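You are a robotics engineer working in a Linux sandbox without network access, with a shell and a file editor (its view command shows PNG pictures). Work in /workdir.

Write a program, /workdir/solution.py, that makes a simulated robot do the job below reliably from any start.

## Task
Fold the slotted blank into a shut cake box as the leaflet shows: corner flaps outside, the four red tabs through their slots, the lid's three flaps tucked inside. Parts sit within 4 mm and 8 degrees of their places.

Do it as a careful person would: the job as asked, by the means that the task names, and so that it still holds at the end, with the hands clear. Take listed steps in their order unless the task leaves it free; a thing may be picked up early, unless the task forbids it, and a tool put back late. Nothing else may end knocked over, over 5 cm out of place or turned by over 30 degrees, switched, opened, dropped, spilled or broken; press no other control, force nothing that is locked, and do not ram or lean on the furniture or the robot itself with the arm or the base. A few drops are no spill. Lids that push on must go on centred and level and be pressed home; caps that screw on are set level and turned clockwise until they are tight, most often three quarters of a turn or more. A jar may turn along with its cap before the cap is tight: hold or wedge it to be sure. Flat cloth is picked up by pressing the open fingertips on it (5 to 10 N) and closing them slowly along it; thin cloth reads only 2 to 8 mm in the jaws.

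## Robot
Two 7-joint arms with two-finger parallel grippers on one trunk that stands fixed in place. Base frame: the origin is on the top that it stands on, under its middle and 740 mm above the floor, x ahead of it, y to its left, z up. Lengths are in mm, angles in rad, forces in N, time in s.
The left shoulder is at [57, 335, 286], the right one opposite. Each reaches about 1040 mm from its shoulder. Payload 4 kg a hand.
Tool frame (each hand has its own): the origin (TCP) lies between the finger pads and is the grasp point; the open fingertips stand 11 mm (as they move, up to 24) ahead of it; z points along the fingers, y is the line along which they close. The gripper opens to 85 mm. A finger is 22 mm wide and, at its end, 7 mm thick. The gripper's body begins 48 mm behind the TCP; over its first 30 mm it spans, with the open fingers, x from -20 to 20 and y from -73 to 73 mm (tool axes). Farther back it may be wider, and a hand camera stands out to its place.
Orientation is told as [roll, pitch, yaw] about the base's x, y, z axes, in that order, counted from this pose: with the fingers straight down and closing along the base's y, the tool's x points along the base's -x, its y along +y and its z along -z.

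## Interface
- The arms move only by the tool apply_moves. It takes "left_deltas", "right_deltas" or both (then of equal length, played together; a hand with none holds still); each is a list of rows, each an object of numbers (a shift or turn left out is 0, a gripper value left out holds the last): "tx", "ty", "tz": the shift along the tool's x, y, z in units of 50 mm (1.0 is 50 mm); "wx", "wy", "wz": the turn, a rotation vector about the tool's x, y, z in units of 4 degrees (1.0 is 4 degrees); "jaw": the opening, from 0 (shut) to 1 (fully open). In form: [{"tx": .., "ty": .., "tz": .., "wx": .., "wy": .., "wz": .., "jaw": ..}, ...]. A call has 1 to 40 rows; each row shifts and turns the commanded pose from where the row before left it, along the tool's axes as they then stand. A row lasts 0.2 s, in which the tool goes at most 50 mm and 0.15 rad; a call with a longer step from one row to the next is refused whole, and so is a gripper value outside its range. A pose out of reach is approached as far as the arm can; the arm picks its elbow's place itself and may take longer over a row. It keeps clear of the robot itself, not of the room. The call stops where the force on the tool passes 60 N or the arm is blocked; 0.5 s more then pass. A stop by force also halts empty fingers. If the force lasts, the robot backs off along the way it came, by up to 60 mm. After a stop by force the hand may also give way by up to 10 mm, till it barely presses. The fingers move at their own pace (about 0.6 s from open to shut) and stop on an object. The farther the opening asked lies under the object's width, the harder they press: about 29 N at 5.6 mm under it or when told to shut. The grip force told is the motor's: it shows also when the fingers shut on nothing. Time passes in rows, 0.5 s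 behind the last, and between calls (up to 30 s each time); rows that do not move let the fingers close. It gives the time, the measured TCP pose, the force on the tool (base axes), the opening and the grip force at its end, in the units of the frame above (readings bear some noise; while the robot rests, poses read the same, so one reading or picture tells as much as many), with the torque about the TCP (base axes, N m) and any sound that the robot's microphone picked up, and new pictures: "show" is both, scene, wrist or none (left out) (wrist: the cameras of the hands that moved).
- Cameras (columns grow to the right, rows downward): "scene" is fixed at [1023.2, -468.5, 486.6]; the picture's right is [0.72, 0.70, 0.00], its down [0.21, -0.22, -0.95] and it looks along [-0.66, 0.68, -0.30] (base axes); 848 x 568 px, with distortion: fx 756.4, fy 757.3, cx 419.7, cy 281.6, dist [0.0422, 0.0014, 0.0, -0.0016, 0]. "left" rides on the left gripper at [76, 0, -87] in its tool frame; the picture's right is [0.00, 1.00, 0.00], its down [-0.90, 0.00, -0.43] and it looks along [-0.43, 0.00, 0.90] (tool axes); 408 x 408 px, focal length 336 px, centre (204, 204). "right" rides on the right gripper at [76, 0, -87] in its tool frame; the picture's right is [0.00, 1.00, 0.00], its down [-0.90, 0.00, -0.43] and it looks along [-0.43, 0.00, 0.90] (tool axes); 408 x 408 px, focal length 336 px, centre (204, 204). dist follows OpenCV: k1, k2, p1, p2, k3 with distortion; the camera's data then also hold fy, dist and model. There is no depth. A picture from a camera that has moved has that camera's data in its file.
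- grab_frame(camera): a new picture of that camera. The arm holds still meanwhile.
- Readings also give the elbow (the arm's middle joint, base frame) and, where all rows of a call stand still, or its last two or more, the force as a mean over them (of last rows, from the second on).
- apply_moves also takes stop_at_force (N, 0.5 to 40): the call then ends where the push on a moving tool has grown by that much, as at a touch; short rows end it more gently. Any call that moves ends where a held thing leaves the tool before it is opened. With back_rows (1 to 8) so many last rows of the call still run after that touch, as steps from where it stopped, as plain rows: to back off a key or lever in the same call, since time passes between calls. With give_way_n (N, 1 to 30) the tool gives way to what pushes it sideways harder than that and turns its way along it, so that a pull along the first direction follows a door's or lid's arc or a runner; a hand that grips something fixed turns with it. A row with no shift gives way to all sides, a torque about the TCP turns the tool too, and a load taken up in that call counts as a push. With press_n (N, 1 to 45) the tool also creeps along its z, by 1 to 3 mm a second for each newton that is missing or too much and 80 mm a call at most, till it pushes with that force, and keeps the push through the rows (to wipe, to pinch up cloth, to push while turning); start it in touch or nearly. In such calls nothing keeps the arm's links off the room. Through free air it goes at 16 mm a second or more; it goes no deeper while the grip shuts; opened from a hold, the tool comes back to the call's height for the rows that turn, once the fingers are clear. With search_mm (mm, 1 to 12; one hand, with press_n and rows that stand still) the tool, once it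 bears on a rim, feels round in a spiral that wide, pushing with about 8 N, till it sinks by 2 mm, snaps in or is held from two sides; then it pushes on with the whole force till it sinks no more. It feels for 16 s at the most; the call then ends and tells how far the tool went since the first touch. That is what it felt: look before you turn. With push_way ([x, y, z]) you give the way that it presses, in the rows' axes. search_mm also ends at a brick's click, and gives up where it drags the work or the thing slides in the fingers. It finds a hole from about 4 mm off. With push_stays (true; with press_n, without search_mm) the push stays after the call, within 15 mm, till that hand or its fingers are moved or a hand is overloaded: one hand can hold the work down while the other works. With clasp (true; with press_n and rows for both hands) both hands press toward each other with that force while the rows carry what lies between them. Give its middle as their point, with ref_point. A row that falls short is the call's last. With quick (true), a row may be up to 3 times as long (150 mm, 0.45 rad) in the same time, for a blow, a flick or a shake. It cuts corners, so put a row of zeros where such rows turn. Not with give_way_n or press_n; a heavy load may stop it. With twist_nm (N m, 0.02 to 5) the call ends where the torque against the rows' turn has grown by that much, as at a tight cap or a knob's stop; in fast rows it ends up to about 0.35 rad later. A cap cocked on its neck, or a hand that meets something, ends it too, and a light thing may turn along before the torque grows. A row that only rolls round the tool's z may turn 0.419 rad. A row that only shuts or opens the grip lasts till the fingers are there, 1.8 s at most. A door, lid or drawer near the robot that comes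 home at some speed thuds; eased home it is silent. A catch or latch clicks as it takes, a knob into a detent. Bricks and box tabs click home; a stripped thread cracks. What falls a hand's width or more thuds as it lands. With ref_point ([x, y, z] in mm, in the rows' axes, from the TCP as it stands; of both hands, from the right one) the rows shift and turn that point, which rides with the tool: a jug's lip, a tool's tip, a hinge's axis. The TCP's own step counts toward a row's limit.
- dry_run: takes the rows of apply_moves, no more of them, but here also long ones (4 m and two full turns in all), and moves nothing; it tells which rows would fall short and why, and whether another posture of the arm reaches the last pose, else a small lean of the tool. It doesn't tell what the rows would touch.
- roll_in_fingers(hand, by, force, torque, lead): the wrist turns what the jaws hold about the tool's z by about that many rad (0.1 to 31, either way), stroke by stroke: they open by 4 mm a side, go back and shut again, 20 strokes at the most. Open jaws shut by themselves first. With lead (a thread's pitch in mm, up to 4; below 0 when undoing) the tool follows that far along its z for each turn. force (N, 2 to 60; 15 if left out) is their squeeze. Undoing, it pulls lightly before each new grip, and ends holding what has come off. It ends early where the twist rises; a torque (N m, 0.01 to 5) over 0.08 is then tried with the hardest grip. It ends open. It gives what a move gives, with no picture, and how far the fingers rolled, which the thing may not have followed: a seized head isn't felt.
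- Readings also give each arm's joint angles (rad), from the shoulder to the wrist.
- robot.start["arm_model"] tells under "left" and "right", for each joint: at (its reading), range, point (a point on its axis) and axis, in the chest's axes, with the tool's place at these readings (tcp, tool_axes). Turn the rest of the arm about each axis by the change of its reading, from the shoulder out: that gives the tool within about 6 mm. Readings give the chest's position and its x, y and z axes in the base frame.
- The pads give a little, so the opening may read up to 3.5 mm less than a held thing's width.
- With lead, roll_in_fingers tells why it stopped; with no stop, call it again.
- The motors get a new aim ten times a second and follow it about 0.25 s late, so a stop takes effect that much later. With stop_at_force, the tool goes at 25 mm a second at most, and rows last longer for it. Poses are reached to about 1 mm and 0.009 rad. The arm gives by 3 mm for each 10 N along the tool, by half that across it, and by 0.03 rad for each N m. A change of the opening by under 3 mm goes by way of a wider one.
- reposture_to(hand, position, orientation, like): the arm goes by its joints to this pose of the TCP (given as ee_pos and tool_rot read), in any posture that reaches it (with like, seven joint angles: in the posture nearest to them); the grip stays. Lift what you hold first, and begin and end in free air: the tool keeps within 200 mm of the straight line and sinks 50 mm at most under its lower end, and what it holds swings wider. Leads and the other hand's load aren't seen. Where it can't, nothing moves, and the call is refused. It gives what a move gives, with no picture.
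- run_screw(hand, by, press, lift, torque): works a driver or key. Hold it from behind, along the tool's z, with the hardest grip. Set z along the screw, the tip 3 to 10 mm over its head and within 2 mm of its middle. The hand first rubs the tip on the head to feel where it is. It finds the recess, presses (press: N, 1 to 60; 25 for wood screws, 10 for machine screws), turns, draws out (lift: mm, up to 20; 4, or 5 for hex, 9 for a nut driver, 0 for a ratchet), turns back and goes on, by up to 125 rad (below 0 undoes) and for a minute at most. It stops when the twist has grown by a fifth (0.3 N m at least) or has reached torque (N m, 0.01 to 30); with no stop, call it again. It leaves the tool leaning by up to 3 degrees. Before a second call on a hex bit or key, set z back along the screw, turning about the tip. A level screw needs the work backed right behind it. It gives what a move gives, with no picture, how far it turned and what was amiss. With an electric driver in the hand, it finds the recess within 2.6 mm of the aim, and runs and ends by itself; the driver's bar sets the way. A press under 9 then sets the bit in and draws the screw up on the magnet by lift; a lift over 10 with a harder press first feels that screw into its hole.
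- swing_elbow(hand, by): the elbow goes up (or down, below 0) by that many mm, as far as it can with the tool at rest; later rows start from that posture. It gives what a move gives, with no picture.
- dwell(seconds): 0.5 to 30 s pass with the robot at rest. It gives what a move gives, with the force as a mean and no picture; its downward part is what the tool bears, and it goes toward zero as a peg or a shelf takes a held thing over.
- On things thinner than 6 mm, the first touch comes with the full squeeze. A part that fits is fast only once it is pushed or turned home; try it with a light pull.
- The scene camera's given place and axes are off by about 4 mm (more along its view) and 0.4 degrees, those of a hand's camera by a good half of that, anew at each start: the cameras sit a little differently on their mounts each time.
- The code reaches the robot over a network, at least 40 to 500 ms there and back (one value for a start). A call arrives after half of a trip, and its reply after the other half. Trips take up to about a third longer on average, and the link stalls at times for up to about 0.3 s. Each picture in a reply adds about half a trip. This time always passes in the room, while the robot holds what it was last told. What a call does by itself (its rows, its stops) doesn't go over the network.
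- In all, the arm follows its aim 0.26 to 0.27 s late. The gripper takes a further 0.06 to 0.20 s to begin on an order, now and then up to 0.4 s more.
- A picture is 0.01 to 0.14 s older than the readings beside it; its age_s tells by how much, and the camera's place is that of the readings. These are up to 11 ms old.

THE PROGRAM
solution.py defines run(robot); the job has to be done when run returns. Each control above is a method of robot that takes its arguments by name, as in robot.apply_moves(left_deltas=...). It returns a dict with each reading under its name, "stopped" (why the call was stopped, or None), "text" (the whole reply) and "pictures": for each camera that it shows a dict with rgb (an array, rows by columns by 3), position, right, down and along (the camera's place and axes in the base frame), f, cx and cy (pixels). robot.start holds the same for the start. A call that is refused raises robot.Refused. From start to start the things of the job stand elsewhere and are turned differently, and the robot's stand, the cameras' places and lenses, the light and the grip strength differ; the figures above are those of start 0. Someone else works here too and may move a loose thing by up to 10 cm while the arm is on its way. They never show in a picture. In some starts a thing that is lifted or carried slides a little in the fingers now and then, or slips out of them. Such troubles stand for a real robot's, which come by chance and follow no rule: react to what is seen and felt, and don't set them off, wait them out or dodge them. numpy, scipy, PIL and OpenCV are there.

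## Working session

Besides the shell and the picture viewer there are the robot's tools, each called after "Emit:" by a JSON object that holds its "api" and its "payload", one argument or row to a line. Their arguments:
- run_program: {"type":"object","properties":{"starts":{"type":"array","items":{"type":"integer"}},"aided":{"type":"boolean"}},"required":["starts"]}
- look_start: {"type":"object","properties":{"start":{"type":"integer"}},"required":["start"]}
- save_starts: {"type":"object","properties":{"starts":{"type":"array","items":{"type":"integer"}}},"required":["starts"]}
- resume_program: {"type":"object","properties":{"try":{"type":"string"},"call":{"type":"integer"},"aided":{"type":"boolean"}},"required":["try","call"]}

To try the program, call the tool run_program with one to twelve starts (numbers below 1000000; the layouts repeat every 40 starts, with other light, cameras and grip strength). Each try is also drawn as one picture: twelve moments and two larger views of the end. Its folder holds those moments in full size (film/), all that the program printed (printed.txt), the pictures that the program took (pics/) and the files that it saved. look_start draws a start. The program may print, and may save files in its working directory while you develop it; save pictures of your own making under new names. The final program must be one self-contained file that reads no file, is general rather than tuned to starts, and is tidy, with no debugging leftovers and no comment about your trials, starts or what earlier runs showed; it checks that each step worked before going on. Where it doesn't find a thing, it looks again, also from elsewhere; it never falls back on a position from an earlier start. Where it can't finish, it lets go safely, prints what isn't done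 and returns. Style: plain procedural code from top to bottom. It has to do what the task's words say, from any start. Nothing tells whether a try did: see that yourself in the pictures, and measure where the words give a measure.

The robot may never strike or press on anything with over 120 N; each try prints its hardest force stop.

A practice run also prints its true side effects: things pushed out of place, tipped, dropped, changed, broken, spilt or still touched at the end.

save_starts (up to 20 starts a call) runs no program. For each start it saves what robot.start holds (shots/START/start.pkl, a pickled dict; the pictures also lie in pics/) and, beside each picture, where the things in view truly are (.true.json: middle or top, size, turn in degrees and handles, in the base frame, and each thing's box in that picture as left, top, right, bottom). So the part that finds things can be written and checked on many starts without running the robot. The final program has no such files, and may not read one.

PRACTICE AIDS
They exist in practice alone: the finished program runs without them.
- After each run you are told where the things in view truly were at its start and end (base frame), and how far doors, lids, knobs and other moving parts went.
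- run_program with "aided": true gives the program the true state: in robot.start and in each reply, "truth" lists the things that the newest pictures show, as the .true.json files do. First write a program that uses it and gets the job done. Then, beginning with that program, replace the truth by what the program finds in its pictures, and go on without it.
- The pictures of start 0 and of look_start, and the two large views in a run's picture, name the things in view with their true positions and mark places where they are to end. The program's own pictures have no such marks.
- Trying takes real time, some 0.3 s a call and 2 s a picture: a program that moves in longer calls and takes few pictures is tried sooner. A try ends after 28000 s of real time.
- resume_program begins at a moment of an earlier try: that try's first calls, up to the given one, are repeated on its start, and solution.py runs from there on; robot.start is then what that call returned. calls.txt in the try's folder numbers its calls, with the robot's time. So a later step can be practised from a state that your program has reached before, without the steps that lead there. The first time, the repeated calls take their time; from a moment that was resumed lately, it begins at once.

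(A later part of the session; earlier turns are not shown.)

```bash
cd /workdir/src; cat e_ways.py f_jobs.py
```

```text
# ---------------------------------------------------------------- ways to touch the card
#
# A way is one manner of doing a stroke, in the blank's frame: its path from a pose in the air,
# and its score. A job lists the ways for the hand that works and for the hand that holds.

FLOOR_PUSH, ROOF_PUSH, RIM_PUSH, HOME_PUSH = 22, 16, 12, 8


def make_way(path, leave, keys, shapes, touched, cost, press=None):
    """Scores a path by how clear its key steps stay of the card, which then has these shapes."""
    tools = np.array([path[index][0] for index in keys])
    others = [name for name in PANELS if name not in touched]
    gap = min(min(gap_to_dots(tool, path[index][1], shape_dots(shape, others)),
                  gap_to_dots(tool, path[index][1], shape_dots(shape, touched), False))
              for index, tool, shape in zip(keys, tools, shapes))
    opening = max(step[1] for step in path)
    over_table = (hand_balls(tools, opening)[:, 4:, 2] - HAND_BALLS[4:, 3]).min()
    return {'path': path, 'leave': leave, 'keys': np.array([path[0][0], *tools]), 'opening': opening,
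            'room': min((gap - 2.5) / 4, (over_table - 2) / 6), 'cost': cost, 'press': press}


KNOWN_DOTS = {}


def shape_dots(shape, names):
    key = (tuple(shape.values()), tuple(names))
    if key not in KNOWN_DOTS:
        if len(KNOWN_DOTS) > 400:
            KNOWN_DOTS.clear()
        KNOWN_DOTS[key] = card_dots(shape, names)
    return KNOWN_DOTS[key]


def entry(tool, opening):
    """The steps that bring the fingers to a pose along their own line, from the air."""
    return [(drawn_back(tool, 100), opening, FAST), (drawn_back(tool, 22), opening, FAST), (tool, opening, 7.0)]


def leaning(out, along, back, aside, flip):
    """Tool axes with a finger's narrow side toward a crease, the wrist leaning back from it and aside."""
    back, aside = np.radians([back, aside])
    up = (Z * np.cos(back) + out * np.sin(back)) * np.cos(aside) + along * np.sin(aside)
    return axes_from(-up, flip * (out * np.cos(back) - Z * np.sin(back)))


def pushing(axes, lead, frame, at, length, depth, squeeze):
    """The shut hand against a panel's outer face, its tip this far past the panel's free edge."""
    along, out, inner, start = frame[:3].T
    up, corners = -axes[:, 2], finger_corners(axes)
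    edge = start + at * along + length * out - inner
    if up @ inner > 0:
        tip = edge - depth * up - (11 - squeeze) * lead
    else:
        aside = up @ along
        tip = edge - depth * (aside * along + np.sqrt(1 - aside ** 2) * out) - 11 * lead
        tip -= inner * (((tip + corners - edge) @ inner).max() - squeeze)
    return tool_at(tip + up * max(0, 0.5 - (tip + corners)[:, 2].min()) / up[2], axes)


def fold_arc(shape, panel, axes, lead, at, length, goal, depths, squeeze):
    """Tool poses that carry a panel from where it is to a goal angle, with the angle at each."""
    first = shape[panel]
    angles = np.linspace(first, goal, int(abs(goal - first) / 6) + 2)
    return angles, [pushing(axes, lead, panel_frames({**shape, panel: angle})[panel], at, length,
                            np.interp(angle, [45, 85], depths), np.interp(angle, [25, 50, goal - 15, goal], squeeze))
                    for angle in angles]


def lifting(angles, arc, lead, pace):
    """The steps that bring the fingers against a panel's edge, let them bite, and follow an arc."""
    path = entry(pose(-9 * unit(lead * [1, 1, 0])) @ arc[0], 0) + [(arc[0], 0, 2.0)] * 3
    return path + [(tool, 0, pace * np.interp(angle, [25, 50], [0.4, 1])) for angle, tool in zip(angles[1:], arc[1:])]


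def fold_ways(shape, panel, spots, length, goal, rest, depths, backs, asides=(-32, -16, 0, 16, 32),
              squeeze=(2, 0, 0, 0), touched=(), linger=12, press=None):
    """Ways to fold a panel that lies on the table over to a goal angle and let it spring back to rest."""
    along, out = panel_frames({**shape, panel: 0})[panel][:3, :2].T
    ways = []
    for at, back, aside, flip in itertools.product(spots, backs, asides, (1, -1)):
        axes = leaning(out, along, back, aside, flip)
        lead = -flip * axes[:, 0]
        angles, arc = fold_arc(shape, panel, axes, lead, at, length, goal, depths, squeeze)
        path = lifting(angles, arc, lead, np.clip(length / 8, 2, 8)) + [(arc[-1], 0, SLOW)] * linger
        home = [tool for angle, tool in zip(angles, arc) if angle > rest - 14][::-2][1:] or [arc[-1]]
        away = pose(-5 * lead) @ home[-1]
        leave = [(tool, 0, STEADY) for tool in home] + [(away, 0, STEADY)] * 2 + [(drawn_back(away, 100), 0, FAST)]
        keys = np.linspace(0, len(arc) - 1, 5).astype(int)
        ways.append(make_way(path, leave, keys + 5, [{**shape, panel: angles[key]} for key in keys], [panel, *touched],
                             0.004 * (abs(back - backs[0]) + abs(aside) / 2), press))
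        note_way(ways, at, back, aside, flip)
    return ways


def tab_ways(shape, corner):
    """Ways to wipe a tab over on to its corner flap with a level sweep of the fingertips."""
    tab, flap, end = f'{corner} tab', f'{corner} corner flap', corner.split()[0]
    root = moved(panel_frames(shape)[tab], [[19.8, 0, 0]])[0]
    out, ways = np.sign(root[0]) * X, []
    for back, aside, flip in itertools.product((0, -10), (-32, -16, 0, 16, 32), (1, -1)):
        axes = leaning(out, Y, back, aside, flip)
        corners = finger_corners(axes)
        lowest = corners[np.argmin(corners[:, 2] + 0.01 * corners @ out)]
        shift = np.array([(corners @ out).min() * out[0], lowest[1] * min(1, abs(aside) / 30), lowest[2]])
        sweep = [(17, root[2] - 0.5), (-1, root[2] - 0.5), (-6, root[2] * 0.4 + 3.5), (-12, 4.0), (-1, 24)]
        tools = [tool_at(root * [1, 1, 0] + reach * out + height * Z - shift, axes) for reach, height in sweep]
        path = entry(tools[0], 0) + [(tool, 0, 3.0) for tool in tools[1:4]]
        leave = [(tools[4], 0, 7.0), (drawn_back(tools[4], 90), 0, FAST)]
        ways.append(make_way(path, leave, [2, 5], [shape] * 2, [tab, flap, f'{end} wall'], 0.004 * (abs(back) + abs(aside) / 2)))
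        note_way(ways, back, aside, flip)
    return ways


def wrap_ways(shape, side):
    """Ways to stand the front wall up and roll its corner flap round with the jaws astride the corner."""
    sign, flap, opening = SIDES[side], f'front {side} corner flap', 30
    touched = ['front wall', flap, f'front {side} tab', f'{side} wall']
    upright, ways = {**shape, 'front wall': 90}, []
    for back, aside, flip in itertools.product((0, 10, 20), (0, 12, 24, 34), (1, -1)):
        axes = leaning(-Y, sign * X, back, aside, flip)
        angles, arc = fold_arc(shape, 'front wall', axes, -flip * axes[:, 0], 51 * sign, 66, 90, (7, 16), (2, 0, 0, 0))
        path = lifting(angles, arc, Y, 8.0)
        raised = len(path) - 1
        for roll in (0, 0, 10, 20, 30, 38, 44, 49, 53, 53):
            rolled = turn(Z, roll * sign) @ axes
            corners = finger_corners(rolled, opening).reshape(2, 4, 3)
            on_wall, on_flap = corners if rolled[0, 1] * sign < 0 else corners[::-1]
            anchor = np.array([51 * sign, -61, 50]) - on_wall[np.argmax(on_wall @ [0.001 * sign, 1, 0.0005])]
            anchor[0] += sign * max(0, 68.5 - ((anchor + on_flap)[:, 0] * sign).min()) * (roll > 30)
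            path.append((tool_at(anchor, rolled, opening), opening, 4.0))
        wrapped = len(path) - 1
        away = pose([14 * sign, -14, 0]) @ path[-1][0]
        leave = [(away, opening, STEADY), (drawn_back(away, 90), opening, FAST)]
        ways.append(make_way(path, leave, [5, (5 + raised) // 2, raised + 1, wrapped],
                             [shape, {**shape, 'front wall': angles[(len(angles) - 1) // 2]}, upright, {**upright, flap: 90}],
                             touched, 0.004 * (abs(back) + abs(aside - 18) / 2), -HOME_PUSH * sign * X))
        note_way(ways, back, aside, flip)
    return ways


def face_arc(axes, frames, spots):
    """Tool poses that keep the tip's leading corner on these spots of a turning panel's outer face."""
    corners = finger_corners(axes)
    reach = corners @ frames[0][:3, 2]
    leading = corners[reach > reach.max() - 0.1].mean(0)
    return [tool_at(moved(frame, [[*spot, -1]])[0] - leading - frame[:3, 2] * ((corners - leading) @ frame[:3, 2]).max(), axes)
            for frame, spot in zip(frames, spots)]


def flap_ways(shape, corner):
    """Ways to push the corner flap of a standing wall home with a fingertip."""
    flap, (end, side), ways = f'{corner} corner flap', corner.split(), []
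    shapes = [{**shape, flap: angle} for angle in np.linspace(min(shape[flap], 80), 98, 8)]
    frames, out = [panel_frames(step)[flap] for step in shapes], SIDES[side] * X
    for back, aside, flip in itertools.product((25, 15, 35), (-32, -16, 0, 16, 32), (1, -1)):
        arc = face_arc(leaning(out, Y, back, aside, flip), frames, [(30, 24)] * len(frames))
        path = entry(pose(-9 * frames[0][:3, 2]) @ arc[0], 0) + [(tool, 0, 3.0) for tool in arc]
        away = pose(12 * out) @ arc[-1]
        ways.append(make_way(path, [(away, 0, STEADY), (drawn_back(away, 100), 0, FAST)], [2, 3, 9],
                             [shape, shapes[0], {**shape, flap: 90}], [flap, f'{corner} tab', f'{end} wall', f'{side} wall'],
                             0.004 * (abs(back - 25) + abs(aside) / 2), -HOME_PUSH * out))
        note_way(ways, back, aside, flip)
    return ways


def tipping_ways(shape):
    """Ways to tip the tray over on to its back wall with a fingertip, which then stays to hold it down."""
    shapes = [{**shape, 'tipped': angle, 'back wall': angle} for angle in np.linspace(0, 90, 19)]
    frames, keys, ways = [panel_frames(step)['front wall'] for step in shapes], [0, 6, 12, 18], []
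    for at, back, aside, flip in itertools.product((-35, 35), (20, 10, 32), (-32, -16, 0, 16, 32), (1, -1)):
        arc = face_arc(leaning(-Y, X, back, aside, flip), frames, [(at, 50)] * len(frames))
        path = entry(pose(-8 * Y) @ arc[0], 0) + [(pose(1.0 * Y) @ arc[0], 0, 2.5)] * 3
        path += [(tool, 0, 7.0) for tool in arc[1:]] + [(pose(-3 * Z) @ arc[-1], 0, 2.0)]
        leave = [(pose(12 * Z) @ arc[-1], 0, SLOW), (drawn_back(arc[-1], 100), 0, FAST)]
        ways.append(make_way(path, leave, np.add(keys, 5), [shapes[key] for key in keys], ['front wall'],
                             0.004 * (abs(back - 20) + abs(aside) / 2), -ROOF_PUSH * Z))
        note_way(ways, at, back, aside, flip)
    return ways


def lid_ways(shape):
    """Ways to stroke the standing lid shut. The path ends where the other hand has to make room."""
    shapes = [{**shape, 'lid': angle} for angle in np.r_[np.linspace(min(shape['lid'], 60), 72, 9), 77, 81, 85, 88, 91, 93]]
    frames, keys, ways = [panel_frames(step)['lid'] for step in shapes], [0, 4, 11], []
    for at, back, aside, flip in itertools.product((0, -25, 25), (25, 15, 35), (-32, -16, 0, 16, 32), (1, -1)):
        arc = face_arc(leaning(Y, X, back, aside, flip), frames, [(at, 100)] * len(frames))
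        path = entry(pose(12 * Y) @ arc[0], 0) + [(tool, 0, 7.0) for tool in arc[:9]] + [(tool, 0, 3.0) for tool in arc[9:12]]
        leave = [(tool, 0, 3.0) for tool in arc[12:] + arc[-1:] * 3]
        leave += [(pose(8 * Z) @ arc[-1], 0, SLOW), (drawn_back(arc[-1], 100), 0, FAST)]
        ways.append(make_way(path, leave, np.add(keys, 3), [shapes[key] for key in keys], ['lid', 'tuck flap'],
                             0.004 * (abs(back - 25) + abs(aside) / 2 + abs(at))))
        note_way(ways, at, back, aside, flip)
    return ways


def rim_ways(shape):
    """Ways to hold the tray down by its front wall's rim, leaning away from the lid."""
    ways = []
    for at, back, aside, flip in itertools.product((-38, 38), (20, 13, 28), (-24, -12, 0, 12, 24), (1, -1)):
        axes = leaning(-Y, X, back, aside, flip)
        tool = tool_at(np.array([at, -54.5 - finger_corners(axes)[:, 1].max(), 63 + 7 * np.sin(np.radians(abs(aside)))]), axes)
        path = entry(pose(7 * Z) @ tool, 0) + [(tool, 0, 3.0)]
        ways.append(make_way(path, [(pose(14 * Z) @ tool, 0, 7.0), path[0]], [0, 1, 3], [shape, shape, {**shape, 'lid': 84}], ['front wall', 'lid', 'tuck flap'],
                             0.004 * (abs(back - 20) + abs(aside)), -RIM_PUSH * Z))
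        note_way(ways, at, back, aside, flip)
    return ways


PRESS_AXES = [turn(Z, toward) @ turn(Y, lean) @ turn(Z, roll) @ TOOL_DOWN
              for lean in (0, 18, 36) for toward in range(0, 360, 45) for roll in range(0, 360, 90) if lean or toward < 90]
DRAG_AXES = [turn(Z, toward) @ turn(Y, lean) @ turn(Z, roll) @ TOOL_DOWN
             for lean in (0, 24) for toward in range(0, 360, 90) for roll in (0, 180) if lean or not roll]


def press_ways(shapes, panel, spots, cost=0.0, force=FLOOR_PUSH, choices=PRESS_AXES):
    """Ways to hold the blank down by pressing the shut fingertips on these spots of a level panel."""
    others = np.vstack([shape_dots(shape, [name for name in PANELS if name != panel]) for shape in shapes])
    others = np.unique(others[others[:, 2] > spots[0][2] + 2].round(), axis=0)
    ways = []
    for axes in choices:
        corners = finger_corners(axes)
        lowest = corners[corners[:, 2] < corners[:, 2].min() + 0.1].mean(0)
        tools = np.array([tool_at(spot - lowest - 4 * Z, axes) for spot in spots])
        for tool, gap in zip(tools, gap_to_dots(tools, 0, np.vstack([others, -999 * Z]))):
            path = entry(pose(6 * Z) @ tool, 0) + [(tool, 0, 3.0)]
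            ways.append({'path': path, 'leave': [(pose(14 * Z) @ tool, 0, 7.0), path[0]], 'keys': np.array([path[0][0], tool]),
                         'opening': 0, 'room': (gap - 4) / 6, 'cost': cost + 0.2 * np.arccos(-axes[2, 2]), 'press': -force * Z})
            note_way(ways, panel, (tool[:3, 3] + 24 * axes[:, 2]).round(), axes[:, 2].round(1))
    return ways


def pinch_ways(shape, panel, spots, leans, motion=None):
    """Ways to pinch a standing panel and to go on through some (place, shape) steps with it."""
    ways, opening, motion = [], 26, motion or [((0, 0, 0), shape)]
    height, angle, cost = (66.3, 90, 0) if panel.endswith('wall') else (60, 96, 0.4)
    frames = [panel_frames({**step, panel: angle})[panel] for _, step in motion]
    touched = [panel] + [f'{end} {panel[:-5]} corner flap' for end in ('front', 'back') if panel.endswith('wall')]
    keys = sorted({0, len(motion) // 2, len(motion) - 1})
    for at, lean, flip in itertools.product(spots, leans, (1, -1)):
        axes = turn(Z, lean) @ axes_from(-Y, flip * X) * [1, np.linalg.det(frames[0]), 1]
        grip = tool_at(np.array([at, height - min(24, 40 * np.cos(np.radians(lean))), 0]), axes)
        steps = [(frames[key] @ grip, opening, SLOW) for key in [0] + keys]
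        way = make_way(steps, [], range(1, len(steps)), [motion[key][1] for key in keys], touched,
                       cost + 0.17 * max(np.arccos(-tool[2, 2]) for tool, _, _ in steps))
        tools = [on_table(place) @ frame @ grip for (place, _), frame in zip(motion, frames)]
        way['path'] = entry(tools[0], opening) + [(tools[0], 0, SLOW)] * 2 + [(tool, 0, 9.0) for tool in tools[1:]]
        way['leave'] = [(tools[-1], opening, SLOW)] * 2 + entry(tools[-1], opening)[1::-1]
        way['keys'] = np.array([way['path'][0][0]] + [way['leave'][-1][0]] * (len(keys) > 1) + [tools[key] for key in keys])
        ways.append(way)
        note_way(ways, panel, at, lean, flip)
    return ways


# ---------------------------------------------------------------- the jobs

BASE_SPOTS = [(x, y, 2) for x in (-32, 0, 32) for y in (-38, 0, 38)]
BACK_SPOTS = [(x, 100, 2) for x in (-40, 0, 40)]
LID_SPOTS = [(x, y, 2) for x in (-38, 0, 38) for y in (190, 226)]
ROOF_SPOTS = [(x, 88, 124) for x in (-45, 0, 45)]
BASE_RESTS = [(x, y, 0) for x in (-50, 50) for y in (-45, 45)]
BACK_RESTS = [(x, y, 0) for x in (-60, 60) for y in (45, 120)]
LID_RESTS = BACK_RESTS + [(x, 240, 0) for x in (-60, 60)]


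def blend(shape, other, share):
    return {name: angle + share * (other[name] - angle) for name, angle in shape.items()}


def make_job(shape, changes, work, hold, rests, shift=(0, 0, 0)):
    """A job with its usable ways, the card's shape after it, and the gaps between its two hands."""
    after = {**shape, **changes}
    work, hold = ([way for way in ways if way['room'] > 0] for ways in (work, hold))
    dots = [moved(on_table(np.multiply(share, shift)), card_dots(blend(shape, after, share))) for share in (0, 0.3, 0.6, 1)]
    job = {'work': work, 'hold': hold, 'changes': changes, 'after': after, 'shift': shift, 'rests': np.array(rests, float),
           'dots': thinned(np.vstack(dots), 25)}
    if work and hold:
        holding = np.array([hand_balls(way['keys'][-1], way['path'][-1][1]) for way in hold], 'f4')
        job['pairs'] = np.array([(np.min([gap_between(holding, hand_balls(tool, way['opening']).astype('f4'))
                                          for tool in way['keys']], 0) - 4) / 20 for way in work])
    return job


def swept(shape, panel, goal):
    return [{**shape, panel: angle} for angle in np.linspace(shape[panel], goal, 5)]


def side_wall_job(shape, wall):
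    work = fold_ways(shape, wall, (-38, 0, 38), 66.3, 166, 92, (9, 11), (0, 10, 20, -10), linger=12 + 25 * (shape[wall] > 70))
    shapes = swept(shape, wall, 166)
    hold = press_ways(shapes, 'base', BASE_SPOTS) + press_ways(shapes, 'back wall', BACK_SPOTS, 0.15)
    return make_job(shape, {wall: 92}, work, hold, BASE_RESTS + [(0, 100, 0)])


def tab_job(shape, tab):
    end, side, _ = tab.split()
    rests = BASE_RESTS + [(85 * SIDES[side], -80 if end == 'front' else 80, 0)]
    return make_job(shape, {tab: 83}, tab_ways(shape, f'{end} {side}'), press_ways([shape], 'base', BASE_SPOTS), rests)


def loosen_flap_job(shape, flap):
    touched = [flap.replace('corner flap', 'tab'), 'back wall']
    work = fold_ways(shape, flap, (36,), 30, 100, 52, (6, 8), (0, -8, 6), touched=touched, linger=4)
    return make_job(shape, {flap: 52}, work, press_ways([shape], 'base', BASE_SPOTS), BASE_RESTS + BACK_RESTS)


def front_corner_job(shape, flap):
    side = flap.split()[1]
    if shape['front wall'] > 80 and shape[flap] > 40:
        return push_home_job(shape, flap)
    hold = press_ways(swept(shape, 'front wall', 90), 'base', BASE_SPOTS)
    return make_job(shape, {'front wall': 90, flap: 90}, wrap_ways(shape, side), hold, BASE_RESTS)


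def push_home_job(shape, flap):
    work = flap_ways(shape, flap.removesuffix(' corner flap'))
    if shape['tipped']:
        return make_job(shape, {flap: 90}, work, press_ways([shape], 'front wall', ROOF_SPOTS, 0, ROOF_PUSH), BACK_RESTS)
    return make_job(shape, {flap: 90}, work, press_ways([shape], 'base', BASE_SPOTS), BASE_RESTS)


def back_corner_job(shape, flap):
    """The tray is tipped on to its back wall, so that the table holds that wall square."""
    side, tipped = flap.split()[1], {**shape, 'tipped': 90, 'back wall': 90}
    if shape['back wall'] > 80 and not shape['tipped']:
        return push_home_job(shape, flap)
    work = fold_ways({**tipped, flap: min(shape[flap], 75)}, flap, (36,), 30, 90, 100, (10, 12), (32, 24, 42),
                     squeeze=(0, 0, 0, 4), touched=[f'back {side} tab', f'{side} wall', 'back wall'], linger=1,
                     press=-HOME_PUSH * SIDES[side] * X)
    if shape['tipped']:
        return make_job(shape, {flap: 90}, work, press_ways([shape], 'front wall', ROOF_SPOTS, 0, ROOF_PUSH), BACK_RESTS)
    rests = LID_RESTS + [(0, -10, 0)]
    first = make_job(shape, {}, tipping_ways(shape), press_ways([tipped], 'lid', LID_SPOTS), rests)
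    return {**make_job(shape, {'tipped': 90, 'back wall': 90, flap: 90}, work, first['work'], rests), 'first': first}


def lid_flap_job(shape, flap):
    if flap == 'tuck flap':
        work = fold_ways(shape, flap, (-35, 0, 35), 19, 164, 92, (5, 5), (0, -8))
    else:
        work = fold_ways(shape, flap, (62,), 60, 166, 92, (9, 14), (0, 10, 20, -10))
    shapes = swept(shape, flap, 166)
    hold = press_ways(shapes, 'lid', LID_SPOTS) + press_ways(shapes, 'front wall', ROOF_SPOTS, 0.2, ROOF_PUSH)
    return make_job(shape, {flap: 92 if flap == 'tuck flap' else 95}, work, hold, LID_RESTS)


def set_down_job(shape, swing):
    """The tray goes back on to its base, and may swing about the middle of its back crease meanwhile."""
    motion = [((*(61 * Y - turn(Z, share * swing) @ (61 * Y))[:2], share * swing), {**shape, 'tipped': 90 * (1 - share)})
              for share in np.linspace(0, 1, 13)]
    hold = [way for side in SIDES for way in pinch_ways(shape, f'{side} wall', (-15, 0, 15, 25), (15, 25, 35, 45), motion)]
    rests = np.vstack([moved(on_table(motion[-1][0]), BASE_RESTS), BACK_RESTS])
    return make_job(shape, {'tipped': 0}, [], hold, rests, motion[-1][0])


def lid_job(shape, _):
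    """The holding fingertip also guides the tuck flap in past the rim, and then makes room."""
    return {**make_job(shape, {'lid': 90}, lid_ways(shape), rim_ways(shape), BASE_RESTS), 'holder leaves first': True}


def next_step(shape, tired=()):
    """The first step of the leaflet that isn't done: what makes its jobs, and the parts that are left."""
    def under(names, angle):
        return [name for name in names if shape[name] < angle or name in tired]

    front, back = ([f'{end} {side} corner flap' for side in SIDES] for end in ('front', 'back'))
    walls_down, lid_down = shape['back wall'] < 80, shape['tipped'] or shape['back wall'] < 80
    steps = [(side_wall_job, under([f'{side} wall' for side in SIDES], 87) * (shape['front wall'] < 80)),
             (tab_job, under([flap.replace('corner flap', 'tab') for flap in front + back if shape[flap] < 25], 72)),
             (loosen_flap_job, under(back, 40) * walls_down),
             (front_corner_job, under(front, 78)),
             (back_corner_job, under(back, 78)),
             (lid_flap_job, (under(['left dust flap', 'right dust flap'], 91) + under(['tuck flap'], 80)) * bool(lid_down)),
             (set_down_job, [0, -35, 35] * bool(shape['tipped'])),
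             (lid_job, under(['lid'], 85))]
    return next(((make, parts) for make, parts in steps if parts), (None, []))
```

```bash
cd /workdir/src; cat g_plan.py i_run.py dev_log.py mk.py x_loosen.py
```

```text
# ---------------------------------------------------------------- planning

def way_rooms(hand, ways, grounds):
    """The room that each way leaves this arm with the blank at each pose, and where its wrist is then."""
    tools = grounds[:, None, None] @ np.array([way['keys'] for way in ways])
    joints, elbows = usual_posture(hand, tools)
    rooms = joint_room(joints).min(-1)
    rooms[np.ptp(joints[..., 4] + joints[..., 6], axis=-1) > 3.5] = -1
    usable = rooms > 0
    balls = arm_balls(hand, tools[usable], elbows[usable], max(way['opening'] for way in ways))
    rooms[usable] = np.minimum(rooms[usable], air_room(hand, balls).min(-1))
    return np.minimum(rooms, [way['room'] for way in ways]), tools[:, :, -1, :3, 3] - WRIST_TO_TCP * tools[:, :, -1, :3, 2]


def worth(rooms):
    return np.where(rooms > 0, np.sqrt(np.clip(rooms, 0, 1)) + 0.5, -1)


def score_tables(job, grounds):
    """For each pose of the blank, scores by working hand, working way and holding way."""
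    work, hold = job['work'], job['hold']
    costs = np.array([way['cost'] for way in work] or [0])[:, None] + ([way['cost'] for way in hold] or [0])
    works = {hand: way_rooms(hand, work, grounds) for hand in HANDS if work}
    holds = {hand: way_rooms(hand, hold, grounds) for hand in HANDS if hold}
    firsts = 'first' in job and score_tables(job['first'], grounds)
    for index, card in enumerate(card_room(job['dots'], job['rests'], grounds)):
        tables = []
        for worker in HANDS:
            rooms = np.full(costs.shape, card)
            if work:
                rooms = np.minimum(rooms, works[worker][0][index][:, None])
            if hold:
                rooms = np.minimum(rooms, holds[OTHER[worker]][0][index])
            if work and hold:
                spread = works[worker][1][index][:, None] - holds[OTHER[worker]][1][index]
                uncrossed = (-SIDES[worker] * spread[..., 1] + 0.4 * np.abs(spread[..., 0]) - 60) / 80
                rooms = np.minimum.reduce([rooms, job['pairs'], uncrossed])
            tables.append(worth(rooms) - costs)
        yield np.minimum(tables, next(firsts).max(2)[::-1, None] if firsts else np.inf)


def place_scores(job, places):
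    """The best score that a job can have with the blank at each of these places."""
    grounds = on_table(places)
    scores = np.full(len(places), -1.0)
    usable = np.flatnonzero(card_room(job['dots'], job['rests'], grounds) > 0) if job['work'] or job['hold'] else []
    for first in range(0, len(usable), 40):
        chunk = usable[first:first + 40]
        scores[chunk] = [table.max() for table in score_tables(job, grounds[chunk])]
    return scores


def placed(path, ground):
    return [(ground @ tool, opening, pace) for tool, opening, pace in path]


def try_way(hand, way, ground, other=None):
    """Follows a way in and out. Returns the arm's balls where it bears on the card, or None."""
    path, leave = placed(way['path'], ground), placed(way['leave'], ground)
    room, joints = trace(hand, usual_posture(hand, path[0][0])[0], path[0][0], path[1:], other)
    if room <= 0 or trace(hand, joints, path[-1][0], leave, other)[0] <= 0:
        return None
    return arm_balls(hand, path[-1][0], forward(hand, joints)[1], path[-1][1])


def plan_job(job, place, whim=0.0, only=None):
    """The best choice of hands and ways that survives being followed, or None. A whim varies the choice."""
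    if not job['work'] and not job['hold']:
        return None
    ground = on_table(place)
    scores = next(score_tables(job, ground[None]))
    scores += (scores > 0) * whim * (DICE.random((2, scores.shape[1], 1)) + DICE.random((2, 1, scores.shape[2])))
    if only:
        scores, scores[only] = np.full(scores.shape, -1.0), scores[only]
    for _ in range(25):
        hand, work, hold = np.unravel_index(np.argmax(scores), scores.shape)
        if scores[hand, work, hold] <= 0:
            break
        worker = HANDS[hand]
        working, holding = (ways[index] if ways else None for ways, index in ((job['work'], work), (job['hold'], hold)))
        held = holding and try_way(OTHER[worker], holding, ground)
        first = 'first' in job and held is not None and plan_job(job['first'], place, whim, (1 - hand, hold))
        if holding and held is None or first is None:
            scores[hand, :, hold] = -1
        elif working and try_way(worker, working, ground, held) is None:
            scores[hand, work] -= 0.05 if try_way(worker, working, ground) is not None else 2
            scores[hand, :, hold] -= 0.05
            scores[hand, work, hold] = -1
        else:
            return {'worker': worker, 'work': working, 'hold': holding, 'steady': first and first['hold'],
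                    'score': scores[hand, work, hold]}
    return None


# ---------------------------------------------------------------- choosing a better place for the blank

PLACE_STEP = np.array([25.0, 25.0, 15.0])
NEW_GRIP = 40.0


def carry_ways(shape):
    """Ways to pinch the blank, which can turn it too, and ways to drag it under a fingertip."""
    pinches, drags = [], []
    for side in SIDES:
        if shape[f'{side} wall'] > 78:
            pinches += pinch_ways(shape, f'{side} wall', (-20, 15), (25, 42) if shape['tipped'] else (-36, -18, 0, 18, 36))
        if shape[f'{side} dust flap'] > 78 and shape['tipped']:
            pinches += pinch_ways(shape, f'{side} dust flap', (62,), (-30, -10, 10))
    if shape['back wall'] == shape['tipped']:
        drags += press_ways([shape], 'lid', [(0, 160, 2), (0, 225, 2)], 0.3, FLOOR_PUSH, DRAG_AXES)
    if not shape['tipped']:
        drags += press_ways([shape], 'base', [(0, -35, 2), (0, 35, 2)], 0.2, FLOOR_PUSH, DRAG_AXES)
    return [{**way, 'turns': ways is pinches} for ways in (pinches, drags) for way in ways if way['room'] > 0]


def carry_costs(tolls, turns, start):
    """The least cost of bringing the blank from the start to each place, by grip, and with the hands off."""
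    held, loose = np.full(tolls.shape, np.inf, 'f4'), np.full(tolls.shape[1:], np.inf, 'f4')
    loose[start] = 0
    while True:
        near = ndimage.minimum_filter(held, (1, 3, 3, 1), mode='nearest')
        near[turns] = ndimage.minimum_filter(near[turns], (1, 1, 1, 3), mode='nearest')
        better = np.minimum(near, loose + NEW_GRIP) + tolls
        if not (better < held).any():
            return held, loose
        held, loose = better, np.minimum(loose, better.min(0))


def carry_legs(held, loose, turns, start, goal):
    """The cheapest grips, each with its cells, that lead from the start to the goal."""
    legs, cell = [], goal
    while cell != start:
        grip, cells = int(np.argmin(held[(slice(None), *cell)])), [cell]
        while True:
            steps = itertools.product((0, -1, 1), (0, -1, 1), (0, -1, 1) if turns[grip] else (0,))
            around = [tuple(np.clip(np.add(cell, step), 0, np.array(loose.shape) - 1)) for step in steps]
            before = min(around, key=lambda near: held[grip][near])
            if loose[cell] + NEW_GRIP <= held[grip][before]:
                break
            cell = before
            cells.insert(0, cell)
        legs.insert(0, (grip, cells))
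    return legs


def place_values(stages, places):
    """How much of the coming work can be done, and how easily, with the blank at each place."""
    values, going, weight = np.zeros(len(places)), np.ones(len(places), bool), 1.0
    for jobs in stages:
        scores = np.array([place_scores(job, places[going]) for job in jobs])
        values[going] += weight * (np.clip(scores, 0, 1.2) ** 2).sum(0) + 6 * (weight == 1) * scores.max(0).clip(0, 1.1) ** 2
        going[going], weight = (scores > 0.6).all(0), 0.8
        if not going.any():
            break
    return values


def carrying(way, places):
    """A way to take hold, extended to move the blank through some places, in the frame of the first."""
    shifts = np.linalg.inv(on_table(places[0])) @ on_table(places)
    tool, opening, _ = way['path'][-1]
    path = [(shift @ tool, opening, STEADY if way['turns'] else SLOW) for shift in shifts[1:]]
    return {**way, 'leave': path + [path[-1]] * 2 + placed(way['leave'], shifts[-1])}


def plan_carry(shape, place, stages, shunned):
    """Grips that take the blank to a good place for the coming work: a list of (hand, way, places)."""
    low, high = np.minimum(-1, (np.array([60, -280]) - place[:2]) // 25), np.maximum(1, (np.array([430, 280]) - place[:2]) // 25)
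    places = place + PLACE_STEP * np.moveaxis(np.mgrid[low[0]:high[0] + 1, low[1]:high[1] + 1, -12:13], 0, -1)
    start, dots = (int(-low[0]), int(-low[1]), 12), card_dots(shape)[::3]
    rests = np.array(BACK_RESTS if shape['tipped'] else BASE_RESTS + [(0, 100, 0)], float)
    card = card_room(dots, rests, on_table(places))
    card[(card <= 0) & (card > card[start] - 0.1)] = 0.01
    ways = carry_ways(shape)
    grips = list(itertools.product(HANDS, ways))
    turns = np.array([way['turns'] for _, way in grips])
    rooms = np.full((len(grips), *card.shape), -1.0, 'f4')
    cells = np.argwhere(card > 0) if turns.any() else np.argwhere((card > 0) & (places[..., 2] == place[2]))
    for chunk in np.array_split(cells, len(cells) // 300 + 1):
        chunk = tuple(chunk.T)
        rooms[(slice(None), *chunk)] = np.hstack([way_rooms(hand, ways, on_table(places[chunk]))[0] for hand in HANDS]).T
    rooms = np.minimum(rooms, card)
    costs = np.array([way['cost'] + (0.3 if way['turns'] else 1.0) for _, way in grips])[:, None, None, None]
    tolls = np.where(rooms > 0, costs + 0.4 / rooms.clip(0.03, 1), np.inf).astype('f4')
    held, loose = carry_costs(tolls, turns, start)
    tried = np.any([np.abs((on_table(places) - on_table(spot)) @ [100, 0, 0, 1]).max(-1) < 12 for spot in shunned], 0)
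    values, cells = np.zeros(card.shape), DICE.permutation(np.argwhere(np.isfinite(loose) & ~tried))
    for first in range(0, len(cells), 500):
        chunk = tuple(cells[first:first + 500].T)
        values[chunk] = place_values(stages, places[chunk])
        if values.max() > 7.5:
            break
    for _ in range(12):
        gains = np.where(values > 0, values - loose / NEW_GRIP, -np.inf)
        goal = np.unravel_index(np.argmax(gains), gains.shape)
        if not np.isfinite(gains[goal]):
            break
        if not any(plan_job(job, places[goal]) for job in stages[0]):
            values[goal] = 0
            continue
        legs = []
        for grip, cells in carry_legs(held, loose, turns, start, goal):
            (hand, way), track = grips[grip], places[tuple(np.transpose(cells))]
            track[1:-1] = (track[:-2] + track[1:-1] + track[2:]) / 3
            if try_way(hand, carrying(way, track), on_table(track[0])) is None:
                tolls[grip] = np.inf
                held, loose = carry_costs(tolls, turns, start)
                break
            legs.append((hand, way, track))
        else:
            return legs
    raise RuntimeError('no place for the next fold can be reached')




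# ---------------------------------------------------------------- doing the work

TAB_HOLDS_S = 700


def press(robot, hand, push, idle):
    """Goes on, a little at a time, until the fingertips push with about this force. Returns whether they do."""
    arm, way = ARM[hand], unit(push)
    for _ in range(5):
        missing = (push + arm['force'] - idle) @ way
        if missing < 0.2 * np.linalg.norm(push):
            return True
        deeper = pose(min(4 if way[2] < -0.9 else 1.5, missing / 2.5) * way)
        arm['ground'] = deeper @ arm['ground']
        play(robot, hand, [(deeper @ arm['tool'], arm['opening'], 2.0)])
    return False


def begin(robot, hand, way):
    """Takes a hand from its parking place to the card, aims by its camera, and follows a way."""
    arm = ARM[hand]
    travel(robot, hand, *placed(way['path'], on_table(BOX['place']))[0][:2])
    aim(robot, hand)
    arm.update(ground=on_table(BOX['place']), way=way, since=BOX['time'])
    idle = arm['force']
    play(robot, hand, placed(way['path'][1:], arm['ground']))
    if way['press'] is not None and not press(robot, hand, arm['ground'][:3, :3] @ way['press'], idle) and way['press'][2]:
        raise RuntimeError(f'the {hand} hand found nothing to press on')
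    note('  way', hand, *way.get('name', ''), 'F', ((arm['force'] - idle) @ arm['ground'][:3, :3]).round())


def leave(robot, hand):
    arm = ARM[hand]
    play(robot, hand, placed(arm['way']['leave'], arm['ground']))
    arm['way'] = None


def expect(changes):
    """Takes it that some creases were turned as planned, until the pictures tell, and doubts the tabs on them."""
    BOX['shape'] = {**BOX['shape'], **changes}
    tabs = [name.replace('corner flap', 'tab') for name, angle in changes.items() if 'corner' in name and angle < 80]
    doubt(1.5, [*changes, *tabs])


def carry_out(robot, job, plan):
    """Does a job with one hand holding and the other working, and looks at what came of it."""
    worker, holder, before = plan['worker'], OTHER[plan['worker']], (BOX['place'], BOX['shape'])
    if plan['steady']:
        begin(robot, worker, plan['steady'])
    begin(robot, holder, plan['hold'])
    if 'tipped' in job['changes']:
        expect({name: job['after'][name] for name in ('tipped', 'back wall')})
        BOX['place'] = place_of(on_table(BOX['place']) @ on_table(job['shift']))
        doubt(3)
    if plan['steady']:
        leave(robot, worker)
        park(robot, worker)
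    if plan['work']:
        begin(robot, worker, plan['work'])
        expect(job['changes'])
        BOX['pushed home'].update({name: BOX['time'] for name in job['changes'] if 'corner' in name and plan['work']['press'] is not None})
        if 'holder leaves first' in job:
            leave(robot, holder)
        leave(robot, worker)
        inspect(robot, worker)
        park(robot, worker)
    if ARM[holder]['way']:
        leave(robot, holder)
    inspect(robot, holder)
    park(robot, holder)
    take_stock(robot, [before] * ('tipped' in job['changes']))


def relocate(robot, stages, shunned):
    """Moves the blank to where both hands can do the coming work."""
    for hand, way, track in plan_carry(BOX['shape'], BOX['place'], stages, shunned):
        note('carry', hand, 'pinch' if way['turns'] else 'drag', track[0].round(), '->', track[-1].round())
        before, error = (BOX['place'], BOX['shape']), BOX['place'] - track[0]
        error[2] = wrap(error[2])
        if np.abs(error).max() > 15:
            return
        track = track + error * np.linspace([1, 1, 1], [0, 0, not way['turns']], len(track))
        begin(robot, hand, carrying(way, track))
        BOX['place'] = track[-1]
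        doubt(6)
        leave(robot, hand)
        inspect(robot, hand)
        park(robot, hand)
        take_stock(robot, [before])


def let_go(robot):
    """Takes both hands off the card, straight back along their fingers, and parks them."""
    for hand in sorted(HANDS, key=lambda hand: -ARM[hand]['since']):
        arm = ARM[hand]
        if arm['way']:
            opening, arm['way'] = arm['way']['opening'], None
            play(robot, hand, [(arm['tool'], opening, SLOW)] * 2 + [(drawn_back(arm['tool'], 90), opening, STEADY)])
    park_both(robot)


def coming_stages(jobs):
    """These jobs, and the jobs of the next two steps as they will be by then."""
    stages, shape = [jobs], dict(BOX['shape'])
    for _ in range(2):
        for job in stages[-1]:
            shape.update(job['changes'])
        make, parts = next_step(shape)
        if parts:
            stages.append([make(dict(shape), part) for part in parts])
    return stages


def advance(robot, make, parts, whim, shunned):
    """Does the easiest of these parts, or else moves the blank. Returns the part that was worked on."""
    jobs = [make(dict(BOX['shape']), part) for part in parts]
    plans = [plan_job(job, BOX['place'], whim) for job in jobs]
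    scores = [plan['score'] if plan else 0 for plan in plans]
    best = int(np.argmax(scores))
    if scores[best] <= (0 if shunned else 0.6):
        shunned.append(BOX['place'])
        return relocate(robot, coming_stages(jobs), shunned)
    for hand in HANDS:
        calibrate(robot, hand)
    note(make.__name__, parts[best], plans[best]['worker'], '%.2f' % scores[best])
    carry_out(robot, jobs[best], plans[best])
    shunned.clear()
    return parts[best]


def fold_box(robot):
    """Works through the leaflet, each time from the first step that the pictures show as not done."""
    tries, troubles, shunned = {}, 0, []
    while True:
        checkpoint(robot)
        tired = [flap for flap, time in BOX['pushed home'].items() if BOX['time'] - time > TAB_HOLDS_S and BOX['shape']['lid'] < 20]
        make, parts = next_step(BOX['shape'], tired)
        if not parts:
            return
        failed = max(tries.get((make, part), 0) for part in parts)
        if failed > 4 or len(shunned) > 5:
            raise RuntimeError(f'repeated tries did not fold: {", ".join(map(str, parts))}')
        try:
            part = advance(robot, make, parts, 0.1 * min(3, failed + troubles), shunned)
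            tries[make, part] = tries.get((make, part), 0) + 1
        except (RuntimeError, robot.Refused) as trouble:
            note('TROUBLE', trouble, loud=True)
            troubles += 1
            if troubles > 8:
                raise
            let_go(robot)
            doubt(4)
            take_stock(robot, [])


def wake_up(robot):
    """Maps the room from the first pictures, lifts the hands over what stands on the table and looks round."""
    take_readings(robot.start)
    for hand in HANDS:
        ARM[hand].update(tool=ARM[hand]['measured'], opening=FULLY_OPEN, way=None, since=0)
    views = [take_view(robot.start['pictures'][camera], camera) for camera in CAMERAS]
    map_room(views, [], [ARM[hand]['tool'][:3, 3] for hand in HANDS])
    for hand in HANDS:
        arm = ARM[hand]
        room = trace(hand, arm['joints'], arm['tool'], [(arm['tool'], FULLY_OPEN, FAST)], room='fixed')[0]
        for rise in np.arange(320 - arm['tool'][2, 3], 10, -20):
            path = [(pose(rise * Z) @ arm['tool'], FULLY_OPEN, FAST)]
            if trace(hand, arm['joints'], arm['tool'], path, room='fixed')[0] >= min(room, 0.1):
                play(robot, hand, path)
                break
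    survey(robot, views, [])


def run(robot):
    try:
        wake_up(robot)
        fold_box(robot)
        print('The box is folded and shut.')
    except (RuntimeError, robot.Refused) as trouble:
        print('Not done:', trouble)
        try:
            let_go(robot)
        except (RuntimeError, robot.Refused) as trouble:
            print('The hands are off the card, but not parked:', trouble)


# ---------------------------------------------------------------- DEV logging and resuming
import base64, pickle, zlib, time, traceback
from scipy.optimize import least_squares
np.set_printoptions(suppress=True, precision=2, linewidth=200)
DEV = {'calls': 0, 'time': 0, 'saved': -1, 'log': open('log.txt', 'w'), 'true': None, 'now': {}, 'maps': 0, 'legs': 0, 't0': time.time()}
KEEP = {}
PIVOT = {'left wall': 0, 'right wall': 0, 'front wall': 0, 'back wall': 0, 'lid': 0, 'tuck flap': 0}
PIVOT.update({n: 33.9 for n in PANELS if 'corner' in n})


def note(*words, loud=None):
    line = '%3d %4.0f ' % (DEV['calls'], DEV['time']) + ' '.join(map(str, words))
    DEV['log'].write(line + '\n'); DEV['log'].flush()
    if loud:
        print(line)


def brief(name):
    return ''.join(w[0] for w in name.split())


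def angles(shape):
    return ' '.join('%s%.0f' % (brief(n), a) for n, a in shape.items())


def note_heard(reply):
    for line in reply['text'].split('\n'):
        if 'heard' in line: note('   ', line)


def note_way(ways, *name):
    ways[-1]['name'] = name


def note_fit(view, fitting, agree, clash):
    DEV['fit'] = '%d/%d clash %.2f' % (fitting.sum(), len(fitting), clash / max(agree, 1))


def note_room(local, things, views):
    DEV['maps'] += 1
    h = (things * (GRID[..., 2] + 10)).max(2)
    im = np.dstack([(np.abs(local[:, :, 0, :2]) < TABLE_HALF).all(-1) * 90, h * .9, h * .9]).astype('u1')
    im[in_walls(local[:, :, 10])], im[gap_to_stand(GRID[:, :, 5]) < 0] = 60, (255, 0, 255)
    if BOX['place'] is not None:
        for x, y, _ in np.rint((moved(on_table(BOX['place']), card_dots(BOX['shape'])) - GRID_LOW) / CELL).astype(int): im[x, y] = (0, 140, 255)
    cv2.imwrite('map%d.png' % DEV['maps'], cv2.resize(im[::-1, ::-1], None, fx=3, fy=3, interpolation=0))
    note('room', len(views), 'views, origin in table frame', local[35, 75, 0].round(), 'yaw %.0f' % np.degrees(np.arctan2(*(local[36, 75, 0] - local[35, 75, 0])[1::-1])))


def note_leg(hand, joints, reply):
    note_heard(reply)
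    off = np.abs(ARM[hand]['joints'] - joints).max()
    if off > 0.1 or reply['stopped']: note('      leg', hand, 'off %.2f' % off, (ARM[hand]['joints'] - joints).round(2), reply['stopped'])


def note_route(hand, route, postures):
    if len(postures) > 3: note('      route', hand, len(route), len(postures))


def from_truth(truth):
    seen = {t['name'][16:] or 'box': t for t in truth if 'sturdy' in t['name']}
    DEV['now'].update({n: t['now'] for n, t in seen.items() if 'now' in t})
    shape = {**BOX['shape'], **DEV['now']}
    names = [n for n in seen if n in PIVOT]
    def miss(p):
        frames = panel_frames({**shape, 'tipped': p[3]})
        spots = [moved(on_table(p[:3]) @ frames[n], [[PIVOT[n], 0, 0]])[0] - seen[n]['pivot'] for n in names]
        if 'box' in seen:
            spots.append(moved(on_table(p[:3]) @ frames['base'], [[0, 0, 0]])[0] - seen['box']['centre'])
        return np.r_[np.ravel(spots), 0.001 * (p - first)]
    if DEV['true'] is None and 'box' in seen:
        DEV['true'] = np.array([*seen['box']['centre'][:2], seen['box']['yaw'], BOX['shape']['tipped']]) if not RESUME else np.r_[BOX['place'], BOX['shape']['tipped']]
    if DEV['true'] is not None and len(names) > 2:
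        first = DEV['true']
        DEV['true'] = least_squares(miss, first).x


class Counted:
    def __init__(self, robot):
        self.robot, self.start, self.Refused = robot, robot.start, robot.Refused
        DEV['reply'] = robot.start

    def __getattr__(self, name):
        def call(*a, **k):
            DEV['calls'] += 1
            reply = getattr(self.robot, name)(*a, **k)
            DEV['time'] = reply.get('time', DEV['time'])
            DEV['reply'] = reply
            return reply
        return call


def checkpoint(robot):
    if DEV['saved'] != DEV['calls']:
        DEV['saved'], KEEP['bare'] = DEV['calls'], ROOM['bare']
        state = {name: globals()[name] for name in ('ARM', 'BOX', 'KEEP', 'LENS', 'DOUBT')}
        open('state_%03d.z' % DEV['calls'], 'wb').write(zlib.compress(pickle.dumps(state)))
        note('STATE', BOX['place'].round(), angles(BOX['shape']), 'real %.0f' % (time.time() - DEV['t0']))
        if DEV['now']: note(' TRUE', DEV['true'].round(), angles({n: DEV['now'][n] for n in FLAT if n in DEV['now']}))


plain = {name: globals()[name] for name in ('run', 'wake_up', 'set_room', 'take_view', 'observe')}


def take_view(picture, camera):
    if 'truth' in DEV['reply']: from_truth(DEV['reply']['truth'])
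    shot = dict(camera=camera, picture={**picture, 'rgb': cv2.imencode('.png', picture['rgb'])[1].tobytes()}, place=BOX['place'], shape=dict(BOX['shape']),
                true=DEV['true'], now=dict(DEV['now']), call=DEV['calls'], kind=traceback.extract_stack()[-3].name,
                arms={h: {k: v for k, v in ARM[h].items() if k != 'way'} for h in HANDS},
                errors={c: LENS[c]['error'] for c in CAMERAS}, doubt=DOUBT)
    pickle.dump(shot, open('shot_%03d_%s.pkl' % (DEV['calls'], camera), 'wb'))
    return plain['take_view'](picture, camera)


def observe(view, scan):
    before, ok = BOX['place'], plain['observe'](view, scan)
    words = [traceback.extract_stack()[-2].name, view['camera'], 'ok' if ok else 'MISFIT', DEV['fit'], 'shift', (BOX['place'] - before).round(1)]
    if DEV['true'] is not None:
        error = BOX['place'] - DEV['true'][:3]
        error[2] = wrap(error[2])
        words += ['err', error.round(1), angles({n: BOX['shape'][n] - a for n, a in DEV['now'].items() if abs(BOX['shape'][n] - a) > 3 + 3 * ('tab' in n)})]
    note('    see', *words, *(['unseen', *map(brief, DOUBT['unseen'])] * bool(DOUBT['unseen'])))
    return ok


def set_room(walls, things, table):
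    KEEP['room'] = (np.packbits(walls), np.packbits(things), table)
    plain['set_room'](walls, things, table)


def restore(state):
    for name, value in pickle.loads(zlib.decompress(state)).items():
        globals()[name].update(value)
    ROOM['bare'] = KEEP['bare']
    set_room(*[np.unpackbits(bits)[:GRID_SIZE.prod()].reshape(GRID_SIZE).astype(bool) for bits in KEEP['room'][:2]], KEEP['room'][2])
    set_parking()


def wake_up(robot):
    if not RESUME:
        return plain['wake_up'](robot)
    DEV['calls'] = DEV['saved'] = RESUME[0]
    restore(base64.b64decode(RESUME[1]))


def run(robot):
    try:
        plain['run'](Counted(robot))
    except Exception:
        note(traceback.format_exc()[-1500:], loud=True)
    if BOX['place'] is not None: note('end', angles(BOX['shape']), loud=True)
"""mk.py [final] [quiet] [resume=dir:call] [extra=file]  -> ../solution.py"""
import sys,os,base64,re
os.chdir('/workdir/src');A=dict((a.split('=')+[1])[:2] for a in sys.argv[1:])
parts='a_geo b_arm c_room d_move e_ways f_jobs g_plan h_eye h_card h_room h_look i_run'.split()
text='\n\n\n'.join(open(p+'.py').read().strip('\n') for p in parts)+'\n'
if 'final' in A:
    text=re.sub(r'(?m)^ *(note|note_\w+|checkpoint)\(.*\n','',text)
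else:
    res=None
    if 'resume' in A:
        d,c=A['resume'].split(':');res=(int(c),base64.b64encode(open(f'../runs/{d}/state_{int(c):03d}.z','rb').read()).decode())
    text+=f"\nLOUD = {'quiet' not in A}\nRESUME = {res!r}\n"
    text+=open('dev_log.py').read()
    if 'extra' in A: text+=open(A['extra']).read()
compile(text,'s','exec');open('../solution.py','w').write(text);print(len(text.split('\n')),'lines');os.system('date')


plain_next, plain_play = next_step, play


def next_step(shape, tired=()):
    make, parts = plain_next({**shape, 'left wall': 90, 'right wall': 90, 'front left tab': 85, 'front right tab': 85}, tired)
    DEV['make'] = make.__name__
    return (make, parts) if make in (tab_job, loosen_flap_job) else (None, [])


def coming_stages(jobs):
    return [jobs]


def play(robot, hand, path, **options):
    way = ARM[hand].get('way')
    if options or not way or way['press'] is not None or len(path) < 5 or len(way.get('name', ())) != 4:
        return plain_play(robot, hand, path, **options)
    for k in range(0, len(path), 3):
        reply = plain_play(robot, hand, path[k:k + 3], show='wrist')
        from_truth(reply['truth'])
        tip = moved(np.linalg.inv(on_table(DEV['true'][:3])) @ ARM[hand]['measured'], [[0, 0, 24]])[0]
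        note('        step', k, tip.round(1), angles({n: a for n, a in sorted(DEV['now'].items()) if n.startswith('back')}), ARM[hand]['force'].round())
    return reply
```

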